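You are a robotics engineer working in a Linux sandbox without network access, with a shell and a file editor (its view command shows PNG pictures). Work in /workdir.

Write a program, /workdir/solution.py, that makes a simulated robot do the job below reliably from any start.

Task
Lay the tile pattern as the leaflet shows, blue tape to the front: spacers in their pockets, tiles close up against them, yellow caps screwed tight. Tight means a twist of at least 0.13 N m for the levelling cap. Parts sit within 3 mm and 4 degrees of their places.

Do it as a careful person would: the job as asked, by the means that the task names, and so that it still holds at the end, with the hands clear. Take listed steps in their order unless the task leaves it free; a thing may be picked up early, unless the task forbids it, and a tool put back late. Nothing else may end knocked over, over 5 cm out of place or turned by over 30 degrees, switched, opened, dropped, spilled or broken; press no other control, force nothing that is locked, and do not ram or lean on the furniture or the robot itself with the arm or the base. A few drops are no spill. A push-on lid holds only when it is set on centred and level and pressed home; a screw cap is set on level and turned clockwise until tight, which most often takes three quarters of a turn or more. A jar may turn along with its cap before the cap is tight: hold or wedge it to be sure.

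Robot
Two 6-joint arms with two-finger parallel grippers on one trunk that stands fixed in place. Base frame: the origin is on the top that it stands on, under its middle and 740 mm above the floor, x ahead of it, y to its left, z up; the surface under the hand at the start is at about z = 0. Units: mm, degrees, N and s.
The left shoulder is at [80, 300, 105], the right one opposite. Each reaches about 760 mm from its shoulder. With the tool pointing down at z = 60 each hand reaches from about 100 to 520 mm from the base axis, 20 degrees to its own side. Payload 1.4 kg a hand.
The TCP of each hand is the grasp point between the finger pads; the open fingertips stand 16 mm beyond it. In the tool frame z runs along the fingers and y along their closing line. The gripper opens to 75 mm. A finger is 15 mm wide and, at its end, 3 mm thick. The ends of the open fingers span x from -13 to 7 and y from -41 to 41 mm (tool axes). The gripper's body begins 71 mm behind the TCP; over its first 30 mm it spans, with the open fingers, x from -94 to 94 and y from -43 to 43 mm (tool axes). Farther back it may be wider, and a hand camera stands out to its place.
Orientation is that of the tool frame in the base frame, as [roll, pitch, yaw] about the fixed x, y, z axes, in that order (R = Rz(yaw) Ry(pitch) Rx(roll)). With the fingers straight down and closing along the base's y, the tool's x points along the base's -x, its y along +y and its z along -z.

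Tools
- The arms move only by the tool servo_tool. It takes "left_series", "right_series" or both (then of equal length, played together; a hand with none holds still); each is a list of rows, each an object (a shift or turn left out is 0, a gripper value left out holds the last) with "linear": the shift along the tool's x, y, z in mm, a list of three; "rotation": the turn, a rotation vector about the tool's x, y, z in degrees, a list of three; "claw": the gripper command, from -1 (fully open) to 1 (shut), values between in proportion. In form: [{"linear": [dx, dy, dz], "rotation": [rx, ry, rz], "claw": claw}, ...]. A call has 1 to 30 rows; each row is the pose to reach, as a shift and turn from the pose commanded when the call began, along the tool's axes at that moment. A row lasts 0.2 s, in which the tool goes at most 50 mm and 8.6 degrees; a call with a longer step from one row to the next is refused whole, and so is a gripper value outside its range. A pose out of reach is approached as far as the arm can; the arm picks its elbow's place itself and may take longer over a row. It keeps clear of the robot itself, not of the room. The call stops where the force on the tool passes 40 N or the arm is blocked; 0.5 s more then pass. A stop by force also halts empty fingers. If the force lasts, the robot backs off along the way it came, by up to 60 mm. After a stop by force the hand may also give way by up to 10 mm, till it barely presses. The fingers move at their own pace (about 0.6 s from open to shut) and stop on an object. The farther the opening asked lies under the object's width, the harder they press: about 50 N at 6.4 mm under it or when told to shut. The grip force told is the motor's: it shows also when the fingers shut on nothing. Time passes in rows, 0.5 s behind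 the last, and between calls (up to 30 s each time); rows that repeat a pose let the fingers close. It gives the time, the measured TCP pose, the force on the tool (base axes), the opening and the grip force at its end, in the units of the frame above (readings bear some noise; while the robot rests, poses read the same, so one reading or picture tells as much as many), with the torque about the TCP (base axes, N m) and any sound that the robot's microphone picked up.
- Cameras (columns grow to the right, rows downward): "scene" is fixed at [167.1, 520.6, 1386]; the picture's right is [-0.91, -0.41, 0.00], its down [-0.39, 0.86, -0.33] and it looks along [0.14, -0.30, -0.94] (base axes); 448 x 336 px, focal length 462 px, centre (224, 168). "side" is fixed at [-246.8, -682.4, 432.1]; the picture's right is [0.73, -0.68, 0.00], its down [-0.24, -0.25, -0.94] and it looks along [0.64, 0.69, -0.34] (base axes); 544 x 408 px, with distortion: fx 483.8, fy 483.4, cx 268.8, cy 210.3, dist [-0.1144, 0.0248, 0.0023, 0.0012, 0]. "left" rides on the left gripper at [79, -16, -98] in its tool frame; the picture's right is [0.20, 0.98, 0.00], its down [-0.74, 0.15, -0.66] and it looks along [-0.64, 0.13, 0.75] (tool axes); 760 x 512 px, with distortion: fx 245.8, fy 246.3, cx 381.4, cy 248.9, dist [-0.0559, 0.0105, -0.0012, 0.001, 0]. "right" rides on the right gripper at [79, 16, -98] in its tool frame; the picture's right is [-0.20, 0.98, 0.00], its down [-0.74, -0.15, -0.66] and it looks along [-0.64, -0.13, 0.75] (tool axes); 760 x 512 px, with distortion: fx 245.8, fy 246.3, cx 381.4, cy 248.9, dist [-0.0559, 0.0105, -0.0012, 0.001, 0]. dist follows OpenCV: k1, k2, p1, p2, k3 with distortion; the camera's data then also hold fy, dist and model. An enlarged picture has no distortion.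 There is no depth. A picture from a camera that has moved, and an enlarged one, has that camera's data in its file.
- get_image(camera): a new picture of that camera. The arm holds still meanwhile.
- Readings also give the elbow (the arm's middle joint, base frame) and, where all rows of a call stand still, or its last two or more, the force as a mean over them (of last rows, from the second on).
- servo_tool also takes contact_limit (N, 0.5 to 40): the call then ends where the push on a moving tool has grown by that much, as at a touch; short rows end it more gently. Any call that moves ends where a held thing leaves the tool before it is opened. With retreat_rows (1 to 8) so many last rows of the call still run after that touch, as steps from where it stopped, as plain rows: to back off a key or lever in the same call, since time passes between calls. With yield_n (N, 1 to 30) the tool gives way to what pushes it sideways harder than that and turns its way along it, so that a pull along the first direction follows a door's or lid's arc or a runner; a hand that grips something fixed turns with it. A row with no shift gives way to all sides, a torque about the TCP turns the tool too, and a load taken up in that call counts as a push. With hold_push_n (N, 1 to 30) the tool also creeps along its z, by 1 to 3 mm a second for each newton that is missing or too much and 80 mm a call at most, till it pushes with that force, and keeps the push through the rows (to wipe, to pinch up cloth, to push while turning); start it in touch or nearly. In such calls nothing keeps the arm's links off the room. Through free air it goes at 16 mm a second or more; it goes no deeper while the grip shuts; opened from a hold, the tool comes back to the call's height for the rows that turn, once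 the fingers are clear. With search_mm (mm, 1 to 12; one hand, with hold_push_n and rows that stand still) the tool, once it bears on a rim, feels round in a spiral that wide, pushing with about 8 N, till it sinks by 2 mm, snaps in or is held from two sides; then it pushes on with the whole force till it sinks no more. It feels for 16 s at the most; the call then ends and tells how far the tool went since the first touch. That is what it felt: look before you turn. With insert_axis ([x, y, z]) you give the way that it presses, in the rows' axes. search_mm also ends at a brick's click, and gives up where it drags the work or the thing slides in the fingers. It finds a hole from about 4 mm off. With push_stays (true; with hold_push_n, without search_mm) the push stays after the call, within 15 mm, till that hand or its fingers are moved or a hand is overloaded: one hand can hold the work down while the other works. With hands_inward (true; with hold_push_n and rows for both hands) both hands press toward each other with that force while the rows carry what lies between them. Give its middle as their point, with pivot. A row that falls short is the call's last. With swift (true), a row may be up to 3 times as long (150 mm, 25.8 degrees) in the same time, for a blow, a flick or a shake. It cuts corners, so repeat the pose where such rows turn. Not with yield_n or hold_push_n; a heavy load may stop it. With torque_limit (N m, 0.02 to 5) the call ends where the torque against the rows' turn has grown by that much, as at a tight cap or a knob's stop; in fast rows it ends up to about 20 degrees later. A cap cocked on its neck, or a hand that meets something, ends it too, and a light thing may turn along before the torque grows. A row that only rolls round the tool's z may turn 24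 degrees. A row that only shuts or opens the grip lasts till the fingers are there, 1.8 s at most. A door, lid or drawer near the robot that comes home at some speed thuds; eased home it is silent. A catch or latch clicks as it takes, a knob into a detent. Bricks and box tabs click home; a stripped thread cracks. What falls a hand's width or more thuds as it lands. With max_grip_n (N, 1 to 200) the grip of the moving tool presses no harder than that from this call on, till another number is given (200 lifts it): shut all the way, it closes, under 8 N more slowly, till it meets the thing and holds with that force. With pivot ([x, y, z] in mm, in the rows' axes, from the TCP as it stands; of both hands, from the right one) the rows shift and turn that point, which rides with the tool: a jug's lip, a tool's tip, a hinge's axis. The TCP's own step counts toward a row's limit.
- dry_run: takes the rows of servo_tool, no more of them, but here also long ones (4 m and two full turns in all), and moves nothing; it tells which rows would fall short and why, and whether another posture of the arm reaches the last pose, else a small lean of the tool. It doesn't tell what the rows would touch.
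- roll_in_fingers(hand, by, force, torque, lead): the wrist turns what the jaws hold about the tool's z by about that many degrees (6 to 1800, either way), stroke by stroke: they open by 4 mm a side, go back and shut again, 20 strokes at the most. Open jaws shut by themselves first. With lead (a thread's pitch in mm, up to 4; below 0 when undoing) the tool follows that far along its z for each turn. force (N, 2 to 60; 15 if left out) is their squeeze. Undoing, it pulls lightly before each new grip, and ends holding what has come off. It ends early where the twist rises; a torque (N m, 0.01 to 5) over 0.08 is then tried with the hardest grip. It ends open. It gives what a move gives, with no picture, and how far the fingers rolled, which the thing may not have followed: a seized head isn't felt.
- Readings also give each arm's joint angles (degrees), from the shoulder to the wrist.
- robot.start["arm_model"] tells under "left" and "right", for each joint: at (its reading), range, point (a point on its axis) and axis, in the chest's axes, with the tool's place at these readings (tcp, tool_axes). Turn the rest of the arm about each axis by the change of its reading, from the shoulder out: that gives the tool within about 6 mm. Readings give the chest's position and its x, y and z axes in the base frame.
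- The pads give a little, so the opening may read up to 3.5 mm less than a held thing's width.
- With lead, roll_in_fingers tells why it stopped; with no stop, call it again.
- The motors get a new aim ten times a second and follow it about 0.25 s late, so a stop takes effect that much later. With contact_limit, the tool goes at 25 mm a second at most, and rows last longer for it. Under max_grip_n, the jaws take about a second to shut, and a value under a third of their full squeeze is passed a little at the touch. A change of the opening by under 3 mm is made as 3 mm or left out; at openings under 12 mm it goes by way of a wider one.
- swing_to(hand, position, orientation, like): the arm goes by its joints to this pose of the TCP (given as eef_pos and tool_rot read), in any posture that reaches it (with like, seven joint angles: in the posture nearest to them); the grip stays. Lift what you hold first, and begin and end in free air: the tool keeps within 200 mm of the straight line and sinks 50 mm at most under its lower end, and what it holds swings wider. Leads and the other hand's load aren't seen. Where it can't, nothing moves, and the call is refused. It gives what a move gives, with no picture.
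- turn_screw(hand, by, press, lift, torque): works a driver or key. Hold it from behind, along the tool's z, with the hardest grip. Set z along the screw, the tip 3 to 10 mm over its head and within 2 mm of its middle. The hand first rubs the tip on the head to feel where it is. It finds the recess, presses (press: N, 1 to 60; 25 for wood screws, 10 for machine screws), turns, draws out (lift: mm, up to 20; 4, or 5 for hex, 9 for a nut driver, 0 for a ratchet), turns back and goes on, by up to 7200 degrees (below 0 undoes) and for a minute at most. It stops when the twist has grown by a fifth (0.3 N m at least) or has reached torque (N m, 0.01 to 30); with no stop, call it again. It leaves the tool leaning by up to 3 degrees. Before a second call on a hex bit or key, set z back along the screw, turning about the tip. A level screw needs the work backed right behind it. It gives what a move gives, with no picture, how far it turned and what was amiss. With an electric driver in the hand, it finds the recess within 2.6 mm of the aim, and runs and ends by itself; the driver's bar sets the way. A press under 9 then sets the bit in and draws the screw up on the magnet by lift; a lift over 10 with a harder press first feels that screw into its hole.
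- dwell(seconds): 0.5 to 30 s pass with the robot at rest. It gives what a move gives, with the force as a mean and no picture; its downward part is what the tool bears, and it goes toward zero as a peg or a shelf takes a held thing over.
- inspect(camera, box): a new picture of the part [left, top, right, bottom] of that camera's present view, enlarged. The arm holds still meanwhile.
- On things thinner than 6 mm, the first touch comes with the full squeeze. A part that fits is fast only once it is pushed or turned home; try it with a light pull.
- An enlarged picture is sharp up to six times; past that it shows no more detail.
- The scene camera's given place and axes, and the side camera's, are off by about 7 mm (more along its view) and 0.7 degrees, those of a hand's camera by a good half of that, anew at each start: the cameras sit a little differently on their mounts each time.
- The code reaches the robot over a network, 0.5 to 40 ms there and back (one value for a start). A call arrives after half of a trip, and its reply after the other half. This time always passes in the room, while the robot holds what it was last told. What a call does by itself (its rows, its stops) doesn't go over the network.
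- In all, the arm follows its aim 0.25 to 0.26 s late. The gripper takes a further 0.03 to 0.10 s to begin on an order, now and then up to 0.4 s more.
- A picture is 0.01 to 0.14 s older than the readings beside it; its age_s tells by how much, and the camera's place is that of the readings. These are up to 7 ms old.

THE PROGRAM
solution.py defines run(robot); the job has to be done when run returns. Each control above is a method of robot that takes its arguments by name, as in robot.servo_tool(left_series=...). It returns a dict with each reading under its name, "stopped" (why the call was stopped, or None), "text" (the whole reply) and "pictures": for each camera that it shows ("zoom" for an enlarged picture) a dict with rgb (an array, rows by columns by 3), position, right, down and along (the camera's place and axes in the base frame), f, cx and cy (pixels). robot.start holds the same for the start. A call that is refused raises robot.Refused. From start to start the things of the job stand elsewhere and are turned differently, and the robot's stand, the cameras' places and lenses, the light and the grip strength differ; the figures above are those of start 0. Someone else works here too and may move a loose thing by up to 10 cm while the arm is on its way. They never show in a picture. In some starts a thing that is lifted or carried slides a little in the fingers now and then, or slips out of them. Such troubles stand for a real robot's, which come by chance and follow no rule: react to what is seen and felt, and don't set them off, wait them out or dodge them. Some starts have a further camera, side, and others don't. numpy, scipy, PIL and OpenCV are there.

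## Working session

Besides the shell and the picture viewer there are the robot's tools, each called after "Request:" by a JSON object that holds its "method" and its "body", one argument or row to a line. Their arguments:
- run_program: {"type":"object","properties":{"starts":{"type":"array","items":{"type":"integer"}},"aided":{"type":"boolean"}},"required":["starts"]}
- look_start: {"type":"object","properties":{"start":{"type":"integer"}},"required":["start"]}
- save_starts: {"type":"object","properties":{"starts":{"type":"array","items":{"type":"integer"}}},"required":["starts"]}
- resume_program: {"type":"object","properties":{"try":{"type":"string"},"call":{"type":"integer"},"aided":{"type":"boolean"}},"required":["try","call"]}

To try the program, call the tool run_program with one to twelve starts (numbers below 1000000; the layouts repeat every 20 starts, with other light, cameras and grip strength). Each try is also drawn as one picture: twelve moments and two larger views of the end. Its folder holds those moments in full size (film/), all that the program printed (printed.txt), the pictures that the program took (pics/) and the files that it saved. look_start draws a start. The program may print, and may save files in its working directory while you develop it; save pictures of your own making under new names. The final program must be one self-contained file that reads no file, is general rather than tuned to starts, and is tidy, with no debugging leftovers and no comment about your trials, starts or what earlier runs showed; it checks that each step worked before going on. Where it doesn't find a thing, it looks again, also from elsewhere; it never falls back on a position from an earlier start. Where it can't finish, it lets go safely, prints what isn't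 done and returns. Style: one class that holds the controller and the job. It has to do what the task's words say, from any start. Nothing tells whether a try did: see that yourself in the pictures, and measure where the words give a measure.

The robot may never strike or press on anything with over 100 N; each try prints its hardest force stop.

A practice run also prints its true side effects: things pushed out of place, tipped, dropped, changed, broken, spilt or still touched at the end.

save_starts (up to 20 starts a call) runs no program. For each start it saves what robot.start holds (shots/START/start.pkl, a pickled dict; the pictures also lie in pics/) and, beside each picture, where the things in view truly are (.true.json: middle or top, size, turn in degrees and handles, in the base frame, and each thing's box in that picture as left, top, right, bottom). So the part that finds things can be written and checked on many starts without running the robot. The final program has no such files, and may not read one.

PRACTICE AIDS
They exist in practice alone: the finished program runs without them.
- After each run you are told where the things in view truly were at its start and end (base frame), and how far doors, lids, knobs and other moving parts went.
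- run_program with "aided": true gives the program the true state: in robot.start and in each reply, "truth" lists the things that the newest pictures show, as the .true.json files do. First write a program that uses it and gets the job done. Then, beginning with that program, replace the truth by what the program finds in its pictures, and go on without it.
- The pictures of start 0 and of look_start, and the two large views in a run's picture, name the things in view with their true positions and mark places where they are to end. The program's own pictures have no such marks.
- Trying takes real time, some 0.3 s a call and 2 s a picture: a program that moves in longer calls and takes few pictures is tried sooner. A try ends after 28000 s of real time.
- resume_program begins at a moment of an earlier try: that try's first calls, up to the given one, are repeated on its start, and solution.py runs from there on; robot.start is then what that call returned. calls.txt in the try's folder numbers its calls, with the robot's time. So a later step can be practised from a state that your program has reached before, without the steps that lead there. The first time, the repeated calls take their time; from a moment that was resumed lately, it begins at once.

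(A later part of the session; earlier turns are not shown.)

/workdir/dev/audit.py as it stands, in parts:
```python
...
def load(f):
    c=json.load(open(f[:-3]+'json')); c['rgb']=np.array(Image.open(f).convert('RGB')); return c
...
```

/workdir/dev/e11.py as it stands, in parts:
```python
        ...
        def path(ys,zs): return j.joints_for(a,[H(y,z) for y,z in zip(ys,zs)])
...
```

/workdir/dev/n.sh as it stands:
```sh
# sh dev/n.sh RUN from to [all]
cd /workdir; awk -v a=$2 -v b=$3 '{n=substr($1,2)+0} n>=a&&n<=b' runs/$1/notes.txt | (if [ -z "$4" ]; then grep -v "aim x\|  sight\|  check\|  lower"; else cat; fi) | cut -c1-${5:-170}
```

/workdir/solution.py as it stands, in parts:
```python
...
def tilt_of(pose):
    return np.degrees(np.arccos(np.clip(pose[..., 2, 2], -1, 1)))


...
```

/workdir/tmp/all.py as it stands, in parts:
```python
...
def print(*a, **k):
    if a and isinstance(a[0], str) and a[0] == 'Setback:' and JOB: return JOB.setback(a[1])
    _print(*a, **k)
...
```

```bash
cd /workdir; ls runs | awk -F_ '{print $1}' | sort | uniq -c | tail -16 | tr '\n' ' '; echo; for d in runs/0[2-3]*; do [ -f $d/log.pkl ] && echo -n "$(basename $d) "; done; echo; cat > tmp/el.py <<'E'
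import sys,pickle,numpy as np,glob,os
sys.path.insert(0,'/workdir')
np.set_printoptions(precision=1,suppress=True,linewidth=200)
import solution as S
rows=[]
for d in sorted(glob.glob('runs/0[23]*')):
    if not os.path.exists(d+'/log.pkl') or int(d[5:8])<26: continue
    try: L=pickle.load(open(d+'/log.pkl','rb'))
    except Exception as e: print(d,e); continue
    view=None; R=[]
    for e in L['log']:
        if e['kind']=='view': view=e
        if e['kind']=='fit' and e['by']=='sight_board' and e['fit'] and e['fit']['quality']>.5:
            p=e['fit']['pose']; a=view['arm']
            R.append(np.r_[a['motors'],p[:3,3],S.tilt_of(p),a['name']=='left'])
    if len(R)<20: continue
    R=np.array(R); med=np.median(R[:,6:9],0)
    for r in R: rows.append(np.r_[r[:6],np.linalg.norm(r[6:8]-med[:2]),r[8]-med[2],r[9]])
R=np.array(rows); print(len(R))
for lo,hi in ((0,22),(22,26),(26,29),(29,32),(32,35),(35,38),(38,42),(42,46),(46,55),(55,70),(70,180)):
    m=(R[:,2]>=lo)&(R[:,2]<hi)
    if m.any(): print(lo,hi,m.sum(),'xy',np.percentile(R[m,6],[50,90,99]),'z',np.percentile(np.abs(R[m,7]),[50,90,99]),'tilt',np.percentile(R[m,8],[50,90,99]))
E
python3 tmp/el.py
```

```text
      6 020       3 021       6 022       1 023       1 024       1 025       1 026       1 027       1 028       6 029      12 030      12 031       8 032       1 033      12 034       5 035 
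020_start202 020_start204 020_start206 020_start208 020_start212 020_start216 021_start2 021_start5 021_start7 022_start305 022_start307 022_start310 022_start313 022_start314 022_start315 023_start5 024_start2 025_start7 026_start5 027_start305 028_start305 029_start17 029_start18 029_start19 029_start2 029_start4 029_start8 032_start402 032_start403 032_start408 032_start512 032_start515 032_start516 032_start522 032_start538 033_start516 035_start402 035_start601 035_start602 035_start609 035_start618 
807
0 22 1 xy [13.4 13.4 13.4] z [13.9 13.9 13.9] tilt [2.9 2.9 2.9]
22 26 2 xy [1.2 1.5 1.5] z [0.9 1.3 1.3] tilt [0.4 0.5 0.5]
26 29 1 xy [0.7 0.7 0.7] z [0.5 0.5 0.5] tilt [0.2 0.2 0.2]
29 32 8 xy [1.6 3.5 4.3] z [0.8 3.4 6.6] tilt [0.3 1.3 1.9]
32 35 9 xy [1.3 2.4 4.9] z [0.4 1.7 4.5] tilt [0.3 0.5 1. ]
35 38 13 xy [1.2 4.2 4.9] z [0.4 0.8 1.5] tilt [0.1 0.4 0.7]
38 42 27 xy [0.9 2.1 4.2] z [0.3 1.  2.9] tilt [0.2 0.5 0.5]
42 46 54 xy [0.9 2.1 4.6] z [0.4 0.8 4.1] tilt [0.2 0.4 0.8]
46 55 82 xy [0.9 2.3 3.6] z [0.2 0.7 1.5] tilt [0.2 0.4 0.5]
55 70 193 xy [0.9 1.9 2.8] z [0.4 1.  1.5] tilt [0.2 0.5 0.7]
70 180 417 xy [1.  2.  3.4] z [0.3 1.  1.8] tilt [0.2 0.5 0.9]
```

```bash
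cd /workdir; cat runs/035_start601/printed.txt | head -30; sh dev/n.sh 035_start601 100 330 all 190 | head -120
```

```text
[145 299s] SETBACK the spacer does not sit in its place
[204 374s] SETBACK the spacer does not sit in its place
[292 496s] SETBACK the spacer does not go down
Gave up: enough calls

                                       ^^^^^^^^^^^^^^^^^^^^^^^^^^^^^^^^^
SystemError: enough calls

[101 219s] survey 367.0 321.7 65 17 missing ['red']
[103 222s] survey 367.5 194.1 65 17 missing ['red']
[105 226s] survey 470.8 325.2 65 17 missing ['red']
[107 234s] survey 265.0 194.1 -65 17 missing ['red']
[109 238s] survey 367.0 321.7 -65 17 missing ['red']
[111 242s] survey 367.5 194.1 -65 17 missing []
[111 242s] bring spacer 388.0 -400.9 right cost 3 lean 0 to -52.0 -27.0 -4.0 
[115 257s]   aim x1 -0.8 -0.3 -0.6 0.2 -0.1 0.0
[116 258s]   took; seen off -0.9 -0.1 -1.0 -0.0 0.2 -0.2 width 6.5
[119 262s]   sight q 0.49 0.49 inhand 0.2 0.4 -0.5 -0.1 0.1 -0.0 | board -1.6 -2.1 0.4 -0.2 0.1 -0.2 | off 2.1 2.5 11.1 0.2 -0.5 -0.2 | F 1.9 1.6 1.2
[120 265s]   aim x1 0.2 0.4 1.1 -0.3 -0.1 -0.3
[126 270s]   sight q 0.50 0.50 inhand -0.0 -0.0 0.0 -0.0 0.1 -0.0 | board 1.1 1.9 -1.0 0.2 0.1 0.1 | off -2.2 -3.2 8.9 -0.3 -0.1 -0.3 | F -1.4 -0.4 -0.7
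[127 273s]   lower (7, -4, 6.4) calls 7 0.2 -0.4 0.9 -0.4 0.2 -0.0 F 0.0 0.3 6.1
[131 275s]   check q 0.78 0.62 -52.4 -27.3 -3.2 -0.1 0.0 -0.1
[131 275s]   done -0.2 -0.1 0.0 -0.0 0.0
[131 275s] bring spacer 483.7 -413.3 right cost 1 lean 0 to -52.0 27.0 -4.0 
[135 285s]   aim x2 -0.5 0.2 0.7 -0.0 -0.1 -0.1
[136 286s]   took; seen off 1.5 -1.4 -3.8 -0.1 0.2 -0.0 width 6.1
[139 292s]   sight q 0.48 0.48 inhand -0.2 0.0 -0.5 -0.1 0.1 -0.1 | board 1.0 -0.0 0.4 -0.2 -0.1 0.0 | off -0.7 1.3 9.5 0.3 -0.1 -0.2 | F 0.8 -0.1 -0.4
[140 295s]   aim x1 -1.1 0.5 1.0 -0.0 0.2 -0.0
[141 296s]   lower (7, -4, 6.4) calls 1 0.2 0.4 0.6 -0.2 0.1 -0.1 F 0.5 1.0 5.2
[145 299s]   check q 0.68 0.50 -53.1 26.3 -0.8 0.1 -0.8 -0.1
[145 299s] SETBACK the spacer does not sit in its place
[146 301s] bring spacer 310.5 -105.9 right cost 5 lean 0 to -52.0 27.0 -4.0 
[149 307s]   aim x1 0.2 1.1 -0.2 0.1 0.1 -0.1
[150 308s]   took; seen off 0.4 0.6 -2.5 -0.0 0.5 -0.1 width 6.1
[153 311s]   sight q 0.76 0.76 inhand 1.0 0.0 0.1 -0.4 0.1 0.1 | board -0.5 -1.7 0.3 -0.1 -0.3 -0.2 | off -0.8 0.8 12.6 -0.8 0.2 0.2 | F 1.5 0.9 0.6
[154 314s]   aim x1 -0.3 -0.3 1.3 -0.2 0.1 -0.1
[155 315s]   lower (7, -4, 6.4) calls 1 0.1 0.2 0.6 0.2 -0.0 0.1 F -0.4 1.0 5.4
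[159 318s]   check q 0.63 0.65 -52.8 26.5 -3.4 0.2 -0.1 0.1
[159 318s]   done -0.4 -0.2 0.0 0.1 0.0
[159 318s] bring spacer 325.8 -411.9 right cost 1 lean 0 to 52.0 -27.0 -4.0 
[163 326s]   aim x2 0.5 0.6 0.5 0.0 -0.3 0.0
[164 327s]   took; seen off -1.0 -2.5 -1.9 -0.3 0.1 -0.4 width 6.1
[167 333s]   sight q 0.46 0.46 inhand -0.8 -0.4 1.9 -0.2 1.4 -0.0 | board 0.2 -1.6 0.3 0.1 -0.1 0.1 | off -2.0 3.1 14.3 -0.1 0.9 -0.1 | F -1.6 -2.5 -1.1
[169 338s]   aim x2 -1.0 -1.2 -0.4 -0.0 0.0 -0.2
[175 343s]   sight q 0.48 0.47 inhand -0.2 -0.1 0.3 -0.1 0.4 -0.0 | board 0.9 1.0 0.2 -0.0 -0.1 0.1 | off -0.5 -3.3 8.5 -0.3 0.3 0.2 | F 2.3 2.9 0.5
[183 351s]   sight q 0.49 0.49 inhand 0.2 0.2 -0.3 0.2 -0.3 -0.2 | board -0.6 -0.6 -0.2 0.0 0.1 0.0 | off 0.9 3.4 7.1 0.4 -0.2 -0.3 | F -1.3 -1.5 -1.2
[191 360s]   sight q 0.47 0.47 inhand -0.2 -0.1 0.3 -0.1 0.3 0.1 | board -0.0 0.3 0.2 0.1 -0.0 -0.1 | off 0.2 -1.4 9.7 -0.4 0.4 0.4 | F -0.8 -0.7 -0.3
[199 368s]   sight q 0.50 0.49 inhand -0.2 -0.1 0.4 -0.0 -0.0 -0.0 | board 0.4 -0.4 0.5 -0.2 -0.1 0.0 | off 2.3 1.0 7.4 0.1 0.1 0.4 | F -1.8 -0.3 -0.5
[200 372s]   lower (7, -4, 6.4) calls 31 -0.9 -0.1 2.3 -0.5 0.1 0.4 F -3.5 -1.8 2.0
[204 374s]   check q 0.69 0.52 51.2 -27.5 -1.8 -0.2 -0.2 0.1
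[204 374s] SETBACK the spacer does not sit in its place
[205 376s] bring spacer 373.6 -6.0 left cost 3 lean 0 to 52.0 -27.0 -4.0 
[209 391s]   aim x1 -1.0 -0.0 0.0 0.2 -0.0 0.2
[210 392s]   took; seen off 2.1 0.2 -0.2 -0.0 0.2 0.1 width 6.1
[213 395s]   sight q 0.44 0.44 inhand 1.4 -1.7 2.9 0.3 0.6 -0.0 | board 0.7 -0.6 -0.0 -0.2 -0.1 0.0 | off -0.1 -1.6 17.5 0.4 0.8 0.0 | F 1.5 -2.0 1.1
[214 398s]   aim x1 0.6 -0.3 -1.3 0.5 -0.1 0.1
[220 403s]   sight q 0.46 0.46 inhand -0.2 0.5 -0.3 0.5 0.1 0.1 | board -0.0 1.0 0.1 0.2 0.0 -0.1 | off 1.2 -2.3 6.0 0.2 -0.4 0.0 | F -1.9 1.8 -1.0
[228 412s]   sight q 0.47 0.46 inhand -0.0 0.0 0.1 0.2 0.1 0.1 | board -0.2 -0.2 -0.3 -0.1 -0.0 0.0 | off 2.3 0.0 10.0 -0.1 0.0 -0.1 | F -0.1 0.8 -0.5
[236 420s]   sight q 0.47 0.47 inhand -0.2 0.2 0.1 0.5 0.3 -0.0 | board 0.2 0.0 0.1 0.0 0.0 0.0 | off 1.5 2.3 9.8 0.2 0.4 0.3 | F 0.4 -0.4 -0.4
[244 429s]   sight q 0.50 0.50 inhand -1.0 1.4 -2.2 0.6 -0.4 -0.4 | board 0.3 0.3 1.3 0.1 0.1 -0.0 | off 1.2 -1.3 2.5 -0.0 -1.1 -0.3 | F -2.8 1.0 -1.2
[245 432s]   lower (7, -4, 6.4) calls 31 -0.8 -0.7 1.0 -0.8 -0.5 0.3 F 0.9 -0.9 5.5
[249 435s]   check q 0.66 0.57 52.4 -27.1 -3.0 -0.0 -0.0 0.3
[249 435s]   done 0.2 -0.0 -0.0 0.1 0.0
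[249 435s] bring spacer 229.9 -404.5 right cost 3 lean 0 to 52.0 27.0 -4.0 
[254 449s]   aim x2 0.9 0.7 1.4 -0.0 0.0 -0.0
[255 450s]   took; seen off 0.4 0.2 -0.3 -0.3 0.1 -0.4 width 6.1
[259 457s]   sight q 0.46 0.45 inhand -1.2 -0.8 2.1 -0.4 1.5 0.2 | board 0.0 -2.1 -0.2 -0.1 0.0 -0.1 | off 0.4 1.4 13.8 -0.2 1.4 0.3 | F 0.6 0.3 0.8
[260 460s]   aim x1 1.3 0.2 -0.6 0.0 0.1 -0.1
[266 465s]   sight q 0.54 0.53 inhand -0.2 -0.1 0.2 -0.1 0.2 0.0 | board 0.2 1.1 -0.1 -0.1 0.0 0.3 | off -2.5 -1.8 6.3 0.1 0.4 -0.0 | F 0.3 0.2 -0.7
[274 474s]   sight q 0.46 0.51 inhand 0.0 0.0 0.1 0.1 0.1 -0.1 | board 0.2 0.3 -0.0 0.2 0.0 -0.2 | off -2.0 -1.0 8.7 -0.1 -0.0 -0.3 | F -0.4 -0.7 0.2
[282 483s]   sight q 0.46 0.51 inhand -0.0 -0.0 0.1 0.0 -0.2 0.1 | board 0.2 0.2 -0.0 -0.0 0.0 0.1 | off 0.4 0.1 8.0 -0.1 -0.3 -0.1 | F -0.7 -1.2 -1.3
[290 492s]   sight q 0.51 0.47 inhand 0.1 0.1 0.1 0.1 -0.1 -0.0 | board 0.0 -0.4 -0.3 0.0 -0.0 0.1 | off 0.3 -0.5 9.9 -0.5 -0.1 -0.6 | F 0.1 -0.3 -0.8
[292 496s]   lower (7, -4, 6.4) calls 32 -0.8 -3.7 12.1 -0.9 -0.3 0.0 F -3.1 -3.7 -1.2
[292 496s] SETBACK the spacer does not go down
[297 507s] bring spacer 230.2 -403.8 right cost 5 lean 0 to 52.0 27.0 -4.0 
[300 513s]   aim x1 -1.2 -0.1 -0.7 0.2 0.1 0.1
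[301 514s]   took; seen off -0.9 -1.3 0.1 -0.1 -0.1 -0.2 width 6.1
[305 521s]   sight q 0.71 0.71 inhand 0.2 0.1 -0.5 -0.3 0.1 -0.4 | board -0.5 -0.8 -0.0 -0.1 -0.0 -0.2 | off 0.3 0.5 13.0 -0.1 -0.2 0.2 | F 1.0 1.3 1.5
[308 527s]   aim x3 0.3 0.4 1.0 -0.0 0.2 -0.2
[309 529s]   lower (7, -4, 6.4) calls 1 0.1 0.4 0.9 -0.0 -0.0 0.2 F 0.5 2.2 4.4
[313 531s]   check q 0.53 0.69 51.2 26.4 -3.0 -0.1 -0.1 0.1
[313 531s]   done -0.4 -0.3 -0.0 0.0 0.0
[313 531s] bring green 261.3 -318.1 right cost 1 lean 0 to -104.0 0.0 0.0 
[316 539s]   aim x1 -1.0 0.1 0.5 -0.0 -0.1 -0.1
[317 540s]   took; seen off 0.2 -0.0 -0.2 -0.2 0.7 0.2 width 49.0
[320 544s]   sight q 0.84 0.84 inhand 0.1 0.0 -0.2 -0.5 -0.0 -0.1 | board -0.3 -0.2 0.2 -0.4 -0.1 0.0 | off 1.2 0.4 42.8 -0.1 -0.5 -0.1 | F 1.0 -0.1 -0.4
[321 546s]   aim x1 -0.2 -0.3 -0.1 -0.1 -0.1 -0.1
[322 548s]   lower (39, 28, 4.5) calls 1 0.1 -0.3 28.2 0.1 -0.0 0.1 F -0.3 -0.4 -0.2
[323 550s]   lower (13, -4, 6.4) calls 1 0.1 0.2 -0.6 -0.0 -0.1 -0.1 F 0.8 1.2 4.0
[327 552s]   check q 0.68 0.75 -104.3 0.2 -0.2 -0.0 -0.0 -0.0
[327 552s]   done -0.2 0.1 0.0 -0.0 0.0
[327 552s] bring red 263.2 324.6 left cost 3 lean 0 to 104.0 0.0 0.0 
```

```bash
cd /workdir; cat tmp/tt.py; cat dev/show.py; cat src/b_shapes.py
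```

```text
import sys,pickle,numpy as np
run,a,b=sys.argv[1],int(sys.argv[2]),int(sys.argv[3])
T=pickle.load(open(f'runs/{run}/truth.pkl','rb')); board=None
kinds=sys.argv[4:] or ['tile']
for n,stack,things in T:
    things=things['things'] if isinstance(things,dict) else things
    for t in things:
        if t['name']=='backer board': board=t
    if not a<=n<=b or not board: continue
    c,s=np.cos(np.radians(board['yaw'])),np.sin(np.radians(board['yaw'])); out=[]
    for t in things:
        d=np.array(t['centre'][:2])-board['centre'][:2]; u,v=c*d[0]+s*d[1],-s*d[0]+c*d[1]
        if any(k in t['name'] for k in kinds) and abs(u)<170 and abs(v)<120: out.append('(%.0f,%.0f,%.0f,%.0f)'%(u,v,t['centre'][2],(t['yaw']-board['yaw']+90)%180-90))
    print(n,stack[-3:-1],' '.join(out))
# python3 dev/show.py run n0 n1 [by-filter] [cols] : draws fits whose last picture is in calls n0..n1
import sys; sys.path.insert(0,'/workdir/dev')
from lib import *
r=Run(sys.argv[1]); n0,n1=int(sys.argv[2]),int(sys.argv[3]); by=sys.argv[4] if len(sys.argv)>4 else ''
ims=[]
for e in r.fits:
    if n0<=e['tags'][-1][0]<=n1 and (not by or any(b in e['by'] for b in by.split(','))):
        print(r.fitline(e))
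        for i in range(len(e['tags'])): ims.append(r.draw(e,i))
cols=int(sys.argv[5]) if len(sys.argv)>5 else 2
mont(ims[:12],cols,w=760 if cols<3 else 600)
# Shapes: straight edges, the flanks of round bodies, and convex solids that hide what lies behind them

def solid(*rings, grow=-0.15):
    planes = np.unique(np.round(ConvexHull(np.concatenate(rings)).equations, 4), axis=0)
    planes[:, 3] -= grow
    return planes


def rectangle(a, b, z, x=0.0, y=0.0):
    return np.array([[x - a, y - b, z], [x + a, y - b, z], [x + a, y + b, z], [x - a, y + b, z]], float)


def octagon(a, b, cut, z):
    half = np.array([[-a + cut, -b], [a - cut, -b], [a, -b + cut], [a, b - cut]])
    return np.c_[np.r_[half, -half], np.full(8, z)]


def circle(radius, z, count=24):
    angles = np.arange(count) * 2 * np.pi / count
    return np.c_[radius * np.cos(angles), radius * np.sin(angles), np.full(count, z)]


def lines(starts, ends, weight=1.0, sign=0):
    """Edges; sign is 1 if the picture is brighter to their left, -1 if darker, 0 if that is unknown."""
    return [np.r_[a, b, weight, sign] for a, b in zip(starts, ends)]


def loop(ring, weight=1.0, sign=0):
    return lines(ring, np.roll(ring, -1, 0), weight, sign)


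def shape(edges, solids, flanks=()):
    cloud = [np.linspace(edge[:3], edge[3:6], int(norm(edge[3:6] - edge[:3]) / 7) + 1, endpoint=False) for edge in edges]
    return Record(edges=np.array(edges), solids=solids, flanks=flanks, cloud=np.concatenate(cloud))


def board_shape():
    a, b = 168, 115
    edges = loop(rectangle(a, b, 0), sign=1) + loop(rectangle(a, b, -BOARD_THICKNESS), 0.3)
    edges += loop(rectangle(50, 6, 0.2, y=-107), sign=-1)
    solids = [solid(rectangle(a, b, -POCKET_DEPTH - 0.1), rectangle(a, b, -BOARD_THICKNESS))]
    for x in (-161, 161):
        top, foot = rectangle(5, 90, 9.2, x), rectangle(5, 90, 0, x)
        edges += loop(top) + loop(foot, 0.7) + lines(top, foot)
        solids.append(solid(top, foot))
    for x, y in POCKETS:
        edges += loop(rectangle(12.5, 12.5, 0, x, y), sign=-1) + loop(rectangle(12.5, 12.5, -POCKET_DEPTH, x, y), 0.7)
    for low, high in ((-a, -64.5), (-39.5, 39.5), (64.5, a)):
        solids.append(solid(*[rectangle((high - low) / 2, b, z, x=(low + high) / 2) for z in (0, -BOARD_THICKNESS)]))
    for low, high in ((-b, -39.5), (-14.5, 14.5), (39.5, b)):
        solids.append(solid(*[rectangle(a, (high - low) / 2, z, y=(low + high) / 2) for z in (0, -BOARD_THICKNESS)]))
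    return shape(edges, solids)


def spacer_shape():
    top, foot = rectangle(12, 12, 3.9), rectangle(12, 12, 2.1)
    edges = loop(top) + loop(foot, 0.4) + loop(circle(2.75, 40, 12), 0.7)
    solids = [solid(top, foot), solid(circle(3.95, 3.9, 12), circle(3.95, 36.1, 12), circle(2.75, 40, 12))]
    for yaw in (0, 90):
        root, shoulder, crest = (apply(frame(yaw=yaw), rectangle(12, w, z)) for w, z in ((1.6, 3.9), (1.6, 10.7), (0.45, 12.45)))
        edges += loop(root, 0.6) + loop(shoulder, 0.6) + loop(crest, 0.6) + lines(root, shoulder)
        solids.append(solid(root, shoulder, crest))
    return shape(edges, solids, [(3.95, 12.5, 3.95, 36.1), (3.95, 36.1, 2.75, 40)])


def cap_shape():
    flange, waist, top = circle(19, 0), circle(12.55, 8), circle(12.55, 24)
    edges = loop(flange) + loop(waist, 0.5) + loop(top) + loop(circle(4.45, 24, 16))
    return shape(edges, [solid(flange, circle(19, 1), waist), solid(waist, top)], [(19, 1, 12.55, 8), (12.8, 8, 12.8, 23)])


def tile_shape():
    foot, glaze, brow = (octagon(50, 25, 3.5, z) for z in (1.2, 4.8, 7.7))
    top = octagon(49.05, 24.05, 3.5, 9)
    return shape(loop(foot) + loop(glaze, 0.7) + loop(brow, 0.7) + loop(top, 0.7), [solid(foot, brow, top)])


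def finger_shape(opening):
    """The dark outline of the two fingertips, in the tool's frame."""
    edges = []
    for side in (-1, 1):
        rim = np.array([[7, 7, -9.6], [6.6, 3.6, 11], [6.5, 2.65, 15.7], [5.5, 0.35, 16], [-4.8, 0.35, 16],
                        [-7.8, 0.35, 13], [-12.6, 0.3, 7.4], [-17.5, 0.3, 1.7]])
        rim[:, 1] = side * (rim[:, 1] + opening / 2)
        edges += lines(rim[:-1], rim[1:], sign=-side)
    return shape(edges, [])


def gripper_solids(opening):
    solids = [solid(rectangle(45, 70, -55, -37), rectangle(45, 70, -200, -37), grow=1)]
    for side in (-1, 1):
        rings = [rectangle((7 - far) / 2, thick / 2, z, (7 + far) / 2, side * (opening + thick) / 2) for z, far, thick in FINGER]
        solids += [solid(a, b, grow=1) for a, b in zip(rings, rings[1:])]
    return solids


def in_the_way(hands, opening, points, margin):
    """For each pose of the hand, whether one of the points is this near to the gripper or between its fingers."""
    x, y, z = ((points - hands[:, None, :3, 3]) @ hands[:, :3, :3]).transpose(2, 0, 1)
    far, thick = (np.interp(z, FINGER[:, 0], column) for column in FINGER.T[1:])
    fingers = (z < FINGERTIP + margin) & (far - margin < x) & (x < 7 + margin) & (np.abs(y) < opening / 2 + thick + margin)
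    return (fingers | (z < margin - 71) & (np.abs(x) < 100) & (np.abs(y) < 75)).any(1)


def grips_on(kind, shifts=(0,)):
    """The hand's poses in a part's frame, by heading and lean; the leans repeat for each shift from the middle."""
    grip = GRIP[kind]
    leaning = np.concatenate([frame(x=shift - 6, z=grip.tips) @ pitched(-LEANS) for shift in shifts])
    return yawed(grip.headings)[:, None] @ leaning @ DOWN @ frame(x=-7, z=-FINGERTIP)


def grips_across(kind, leans):
    """The hand's poses about the waist of a part that has fallen toward x, by heading and lean toward x."""
    return pitched(leans) @ yawed([[0], [180]]) @ DOWN @ frame(z=WAIST[kind].depth - FINGERTIP)


SHAPES = {"board": board_shape(), "spacer": spacer_shape(), "cap": cap_shape(), "tile": tile_shape()}


def posed(solids, pose):
    back = inv(pose)
    return [planes @ back for planes in solids]


def flank_edges(body, eye):
    """The lines along which the eye sees the round parts of a body end."""
    edges = []
    for r0, z0, r1, z1 in body.flanks:
        cosine = (r0 + (r1 - r0) * (eye[2] - z0) / (z1 - z0)) / max(norm(eye[:2]), 1e-6)
        if abs(cosine) < 1:
            angles = np.arctan2(eye[1], eye[0]) + np.array([-1, 1]) * np.arccos(cosine)
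            rays = np.c_[np.cos(angles), np.sin(angles), [0, 0]]
            edges += lines(r0 * rays + [0, 0, z0], r1 * rays + [0, 0, z1])
    return np.array(edges).reshape(-1, 8)


def hidden(eye, points, solids):
    result = np.zeros(len(points), bool)
    for planes in solids:
        start = planes[:, :3] @ eye + planes[:, 3]
        end = points @ planes[:, :3].T + planes[:, 3]
        with np.errstate(divide="ignore", invalid="ignore"):
            crossing = start / (start - end)
        enters = np.where((start > 0) & (end <= 0), crossing, 0).max(1)
        leaves = np.where((start <= 0) & (end > 0), crossing, 1).min(1)
        result |= (enters < leaves) & ~((start > 0) & (end > 0)).any(1)
    return result
```

```bash
cd /workdir; python3 dev/show.py 035_start601 165 200 sight_held 3 | cut -c1-200; cat src/c_vision.py | sed -n 1,260p
```

```text
# Fitting shapes to pictures

def camera_pose(picture):
    pose = np.eye(4)
    pose[:3, :3] = Rotation.from_matrix(np.c_[picture["right"], picture["down"], picture["along"]]).as_matrix()
    pose[:3, 3] = picture["position"]
    return pose


def make_view(picture, pose, solids=()):
    """A picture with the pose of its camera and the solids (in the camera's frame) that block part of it."""
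    image = cv2.GaussianBlur(np.asarray(picture["rgb"], np.float32), (0, 0), 0.6)
    return Record(image=image, pose=pose, solids=list(solids), maps={}, size=np.array(image.shape[1::-1]),
                  focal=np.array([picture["f"], picture.get("fy", picture["f"])], float),
                  centre=np.array([picture["cx"], picture["cy"]], float), dist=picture.get("dist"))


def project(view, points):
    """Pixels of points that are given in the camera's frame."""
    depth = np.maximum(points[..., 2], 1e-3)
    x, y = points[..., 0] / depth, points[..., 1] / depth
    if view.dist is not None:
        k1, k2, p1, p2 = (float(k) for k in view.dist[:4])
        r2 = np.minimum(x * x + y * y, 6)
        gain = 1 + k1 * r2 + k2 * r2 * r2
        x, y = x * gain + 2 * p1 * x * y + p2 * (r2 + 2 * x * x), y * gain + p1 * (r2 + 2 * y * y) + 2 * p2 * x * y
    return np.stack([x, y], -1) * view.focal.astype(points.dtype) + view.centre.astype(points.dtype)


def in_sight(view, points, blockers=()):
    """Which of these points the picture shows."""
    local = apply(inv(view.pose), points)
    pixels = project(view, local)
    seen = (local[:, 2] > 20) & (norm(local[:, :2], axis=1) < 2.3 * local[:, 2])
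    seen &= (pixels > 3).all(1) & (pixels < view.size - 3).all(1)
    seen[seen] = ~hidden(np.zeros(3), local[seen], view.solids) & ~hidden(view.pose[:3, 3], points[seen], blockers)
    return seen


def outline(view, pieces, pose, spacing=4, blockers=()):
    """Visible points on the edges of a body made of (shape, pose in the body) pieces."""
    to_camera = inv(view.pose) @ pose
    eye = inv(to_camera)[:3, 3]
    edges, solids = [], []
    for body, place in pieces:
        own = np.r_[body.edges, flank_edges(body, apply(inv(place), eye))]
        edges.append(np.c_[apply(place, own[:, :3]), apply(place, own[:, 3:6]), own[:, 6:]])
        solids += posed(body.solids, place)
    edges = np.concatenate(edges)
    starts, steps = edges[:, :3], edges[:, 3:6] - edges[:, :3]
    lengths = norm(project(view, apply(to_camera, starts + steps)) - project(view, apply(to_camera, starts)), axis=1)
    counts = np.clip(np.round(lengths / spacing), 1, 60).astype(int)
    index = np.repeat(np.arange(len(edges)), counts)
    along = (np.arange(len(index)) - np.repeat(np.cumsum(counts) - counts, counts) + 0.5) / counts[index]
    points = starts[index] + along[:, None] * steps[index]
    seen = in_sight(view, apply(pose, points), blockers)
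    seen[seen] = ~hidden(eye, points[seen], solids)
    index = index[seen]
    weights = edges[index, 6] * np.minimum(lengths[index] / spacing, 1)
    return Record(points=points[seen], ways=steps[index] / norm(steps[index], axis=1)[:, None], weights=weights,
                  signs=edges[index, 7], index=index)


def edge_map(view, blur):
    """Strength and direction of the picture's edges, as vectors of twice their angle."""
    if not view.maps:
        smooth = cv2.GaussianBlur(view.image, (0, 0), 0.7)
        gx, gy = cv2.Sobel(smooth, -1, 1, 0) / 8, cv2.Sobel(smooth, -1, 0, 1) / 8
        xx, yy, xy = (gx * gx).sum(2), (gy * gy).sum(2), (gx * gy).sum(2)
        view.maps[0] = np.dstack([xx - yy, 2 * xy]) / (xx + yy + 40)[..., None]
    if blur not in view.maps:
        view.maps[blur] = cv2.GaussianBlur(view.maps[0], (0, 0), blur)
    return view.maps[blur]


def agreement(view, marks, poses, blur):
    """How well an outline lies along the picture's edges at each of these poses."""
    field = edge_map(view, round(max(blur, 0.5), 1))
    points, ahead = marks.points.astype(np.float32), (marks.points + 0.5 * marks.ways).astype(np.float32)
    scores = []
    for first in range(0, len(poses), 2000):
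        local = (inv(view.pose) @ poses[first:first + 2000]).astype(np.float32)
        turn, shift = local[:, :3, :3].transpose(0, 2, 1), local[:, None, :3, 3]
        pixels = project(view, points @ turn + shift)
        way = project(view, ahead @ turn + shift) - pixels
        dx, dy = way[..., 0], way[..., 1]
        found = cv2.remap(field, pixels - 0.5, None, cv2.INTER_LINEAR)
        match = ((dy * dy - dx * dx) * found[..., 0] - 2 * dx * dy * found[..., 1]) / (dx * dx + dy * dy + 1e-9)
        scores.append(match @ marks.weights / marks.weights.sum())
    return np.concatenate(scores)


def crossings(view, pixels, ways, reach, signs):
    """Offsets and strengths of the picture's edges on short lines across the outline."""
    across = np.c_[ways[:, 1], -ways[:, 0]]
    step, ticks = np.maximum(reach / 16, 0.4), np.arange(-20, 21)
    spots = pixels[:, None, None] + (step[:, None] * ticks)[:, :, None, None] * across[:, None, None]
    spots = (spots + np.array([-1.3, 0, 1.3])[:, None] * ways[:, None, None] - 0.5).astype(np.float32)
    colours = cv2.remap(view.image, spots.reshape(len(pixels), -1, 2), None, cv2.INTER_LINEAR, borderMode=cv2.BORDER_REPLICATE)
    colours = colours.reshape(len(pixels), len(ticks), 3, 3).mean(2)
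    slope = gaussian_filter1d(colours, 1.2, axis=1, order=1, mode="nearest") / np.minimum(step, 1)[:, None, None]
    steep = norm(slope, axis=2) * (signs[:, None] * slope.sum(2) >= 0)
    before, here, after = steep[:, :-2], steep[:, 1:-1], steep[:, 2:]
    peak = (here > before) & (here >= after)
    fraction = np.where(peak, 0.5 * (before - after) / np.minimum(before - 2 * here + after, -1e-6), 0)
    return (ticks[1:-1] + fraction) * step[:, None], np.where(peak, here * here / (here * here + 36), 0)


def refine(views, pieces, guess, spread, reaches, offset=np.zeros(6), blockers=(), spacing=4):
    """Moves a body from guess (known within spread) onto the edges that lie within each reach in turn."""
    prior = np.diag(1 / np.square(np.array(spread, float)))
    for reach in reaches:
        pose, nudged = guess @ twist(offset), guess @ twist(offset + 0.01 * np.eye(6))
        columns = []
        for view in views:
            marks, to_camera = outline(view, pieces, pose, spacing, blockers), inv(view.pose)
            if len(marks.points) < 6:
                continue
            local = apply(to_camera @ pose, marks.points)
            pixels = project(view, local)
            ways = project(view, apply(to_camera @ pose, marks.points + 0.1 * marks.ways)) - pixels
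            ways /= norm(ways, axis=1)[:, None] + 1e-12
            moves = np.stack([project(view, apply(to_camera @ other, marks.points)) - pixels for other in nudged], -1)
            slopes = (moves[:, 0] * ways[:, 1:] - moves[:, 1] * ways[:, :1]) / 0.01
            window = np.maximum(reach * view.focal[0] / local[:, 2], 2.0)
            columns.append((slopes, ways, window, marks.weights, *crossings(view, pixels, ways, window, marks.signs)))
        if not columns:
            return None
        slopes, ways, window, weights, places, strengths = (np.concatenate(column) for column in zip(*columns))
        change, rows = np.zeros(6), np.arange(len(slopes))
        for shrink in (0.6, 0.45, 0.33, 0.25):
            width = np.maximum(window * shrink, 0.6)
            votes = strengths * np.exp(-0.5 * ((places - (slopes @ change)[:, None]) / width[:, None]) ** 2)
            best = votes.argmax(1)
            support = votes[rows, best] * weights
            trust = support / (2 * width) ** 2
            information = slopes.T @ (slopes * trust[:, None]) + prior
            change = np.linalg.solve(information, slopes.T @ (trust * places[rows, best]) - prior @ offset)
        offset = offset + change
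    quality, seen = support.sum() / weights.sum(), weights.sum()
    weakest = eigh(ways.T * support @ ways, ways.T * weights @ ways + np.eye(2), eigvals_only=True)[0]
    return Record(pose=guess @ twist(offset), offset=offset, doubt=np.sqrt(np.diag(inv(information))), seen=seen, quality=quality,
                  weakest=weakest, merit=quality * seen ** 0.3 * np.exp(-0.02 * np.square(offset / spread).sum()))


def locate(views, pieces, guess, offsets, grain, spread, blockers=(), tries=4, finest=0.5):
    """The best fit that begins at one of these offsets from guess, which lie about grain apart."""
    view = views[0]
    scale = view.focal[0] / norm(guess[:3, 3] - view.pose[:3, 3])
    marks = outline(view, pieces, guess, max(6, 2 * scale), blockers)
    if len(marks.points) < 10:
        return None
    poses = guess @ twist(offsets)
    reaches = np.geomspace(max(1.5 * grain, finest), finest, 4)
    starts, tried = [np.zeros(6)], []
    for i in np.argsort(-agreement(view, marks, poses, 0.5 * grain * scale))[:400]:
        points = apply(poses[i], marks.points)
        if len(tried) < tries and all(norm(points - other, axis=1).max() > 2.5 * grain for other in tried):
            tried.append(points)
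            starts.append(offsets[i])
    return best_of(refine(views, pieces, guess, spread, reaches, start, blockers) for start in starts)


def best_of(fits):
    return max(filter(None, fits), key=lambda fit: fit.merit, default=None)


def alone(kind):
    return [(SHAPES[kind], np.eye(4))]


def attitudes(kind):
    """Turns that cover the ways in which a dropped part may lie."""
    step, most, rolls = {"spacer": (20, 120, span(34, 22.5) + 11), "cap": (18, 110, [0]), "tile": (12, 48, span(12, 6))}[kind]
    turns = []
    for tilt in np.arange(0, most + 1, step):
        ways = np.linspace(0, 2 * np.pi, int(360 * np.sin(np.radians(tilt)) / step) + 1, endpoint=False)
        turns += [twist([0, 0, 0, tilt * np.cos(way), tilt * np.sin(way), 0]) @ frame(yaw=roll) for way in ways for roll in rolls]
    return turns


def locate_fallen(view, kind, guess):
    """The pose of a part in any attitude whose middle is near the line of sight through that of the guess, or None."""
    middle = frame(z=0.4 * HEIGHT[kind])
    pieces, centre = [(SHAPES[kind], inv(middle))], guess @ middle
    ray = centre[:3, 3] - view.pose[:3, 3]
    scale, across = view.focal[0] / norm(ray), np.linalg.svd(ray[None])[2][1:]
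    steps = grid(span(18, 2), span(18, 2), [0, 14])
    shifts = twist(np.c_[steps[:, :2] @ across + steps[:, 2:] * ray / ray[2], 0 * steps])
    starts = []
    for turn in attitudes(kind):
        marks = outline(view, pieces, centre @ turn, 3 * scale)
        if len(marks.points) > 10 and (kind == "cap" or (centre @ turn)[:3, 2] @ ray < 0.5 * norm(ray)):
            scores = agreement(view, marks, shifts @ centre @ turn, scale) * marks.weights.sum() ** 0.3
            starts.append((scores.max(), shifts[scores.argmax()] @ centre @ turn))
    spread = [10, 10, 10, 15, 15, 0.01 if kind == "cap" else 15]
    starts = [start for _, start in sorted(starts, key=lambda start: -start[0])[:24]]
    fits = [refine([view], pieces, start, spread, (3.5, 2.5, 1.7, 1.1, 0.7), spacing=8) for start in starts]
    fit = max((fit for fit in fits if fit and tilt_of(fit.pose) < 120), key=lambda fit: fit.merit * fit.weakest, default=None)
    fit = fit and refine([view], pieces, fit.pose, spread, (1.5, 1, 0.7, 0.5))
    if not fit:
        return None
    pose = fit.pose @ inv(middle)
    whole = in_sight(view, apply(pose, SHAPES[kind].cloud)).mean() > 0.9
    likely = kind != "tile" or tile_likeness(view, pose) > -0.08 and tilt_of(pose) < 50
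    if whole and likely and fit.weakest > 0.4 and fit.seen > 150:
        return pose if tilt_of(pose) > 5 else levelled(pose)
    return None


def colours_at(view, points, layers=None):
    """The picture's colours at these points, or the values of three other layers of its size."""
    pixels = project(view, apply(inv(view.pose), points)).astype(np.float32).reshape(-1, points.shape[-2], 2) - 0.5
    return cv2.remap(view.image if layers is None else layers, pixels, None, cv2.INTER_LINEAR).reshape(points.shape)


def board_by_its_tape(view, level):
    """Fits the board to each blue strip that lies at about this height."""
    xs, ys = np.arange(50, 750, 2.0), np.arange(-500, 500, 2.0)
    plan = colours_at(view, grid(xs, ys, [level]).reshape(len(xs), len(ys), 3))
    blueness = (plan[..., 2] - plan[..., 0]) / (plan.sum(2) + 60)
    count, labels, stats, _ = cv2.connectedComponentsWithStats((blueness > 0.12).astype(np.uint8))
    strips = sorted(range(1, count), key=lambda i: abs(np.log(4 * stats[i, cv2.CC_STAT_AREA] / 1200)))
    fits = []
    for strip in strips[:4]:
        rows, columns = np.nonzero(labels == strip)
        points = np.c_[xs[rows], ys[columns]]
        middle = points.mean(0)
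        along = bearing(np.linalg.svd(points - middle, full_matrices=False)[2][0])
        for yaw in (along, along + 180):
            guess = frame(*middle, level, yaw) @ frame(y=107)
            offsets = grid(span(30, 5), span(15, 5), [0], [0], [0], span(9, 1.5))
            fits.append(locate([view], alone("board"), guess, offsets, 5, [30, 30, 5, 0.5, 0.5, 10], tries=2, finest=3))
    return best_of(fits)


def polish(views, pieces, fit, guess, spread, blockers=()):
    """Tries the neighbouring fits too, since edges that run close together are easily taken for one another."""
    offset, merit = fit.offset, 0
    for change in np.r_[np.zeros((1, 6)), np.eye(6)[:5], -np.eye(6)[:5]] * np.minimum(1.5, 1.5 * np.array(spread)):
        other = refine(views, pieces, guess, spread, (0.9, 0.6, 0.4), offset + change, blockers, 8)
        if other and other.merit > 1.08 * merit:
            offset, merit = other.offset, other.merit
    return refine(views, pieces, guess, spread, (0.5, 0.4), offset, blockers) or fit


def standing_out(view, poses, gap):
    """How much tiles at these poses differ from their ground, on the side where they differ least."""
    rims = []
    for grow in (-gap, gap):
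        long_sides, short_sides = grid([-1, 1], np.linspace(-38, 38, 6)), grid([-1, 1], np.linspace(-14, 14, 6))
        rims.append(np.c_[np.r_[long_sides[:, ::-1] * [1, 25 + grow], short_sides * [50 + grow, 1]], np.full(24, 8)])
    points = np.concatenate(rims) @ poses[:, :3, :3].transpose(0, 2, 1) + poses[:, None, :3, 3]
    seen = in_sight(view, points.reshape(-1, 3)).reshape(-1, 2, 4, 6).all(1)
    inner, outer = colours_at(view, points).reshape(-1, 2, 4, 6, 3).swapaxes(0, 1)
    contrast = np.where(seen, norm(inner - outer, axis=3) / (norm(inner + outer, axis=3) + 60), np.inf)
    return np.where(seen.sum(2) > 2, np.sort(contrast)[..., 2], 0).min(1)


def unevenness(view, pose):Traceback (most recent call last):
  File "/workdir/dev/show.py", line 11, in <module>
    mont(ims[:12],cols,w=760 if cols<3 else 600)
    ~~~~^^^^^^^^^^^^^^^^^^^^^^^^^^^^^^^^^^^^^^^^
  File "/workdir/dev/mont.py", line 7, in mont
    H=max(i.shape[0] for i in ims)
ValueError: max() iterable argument is empty
```

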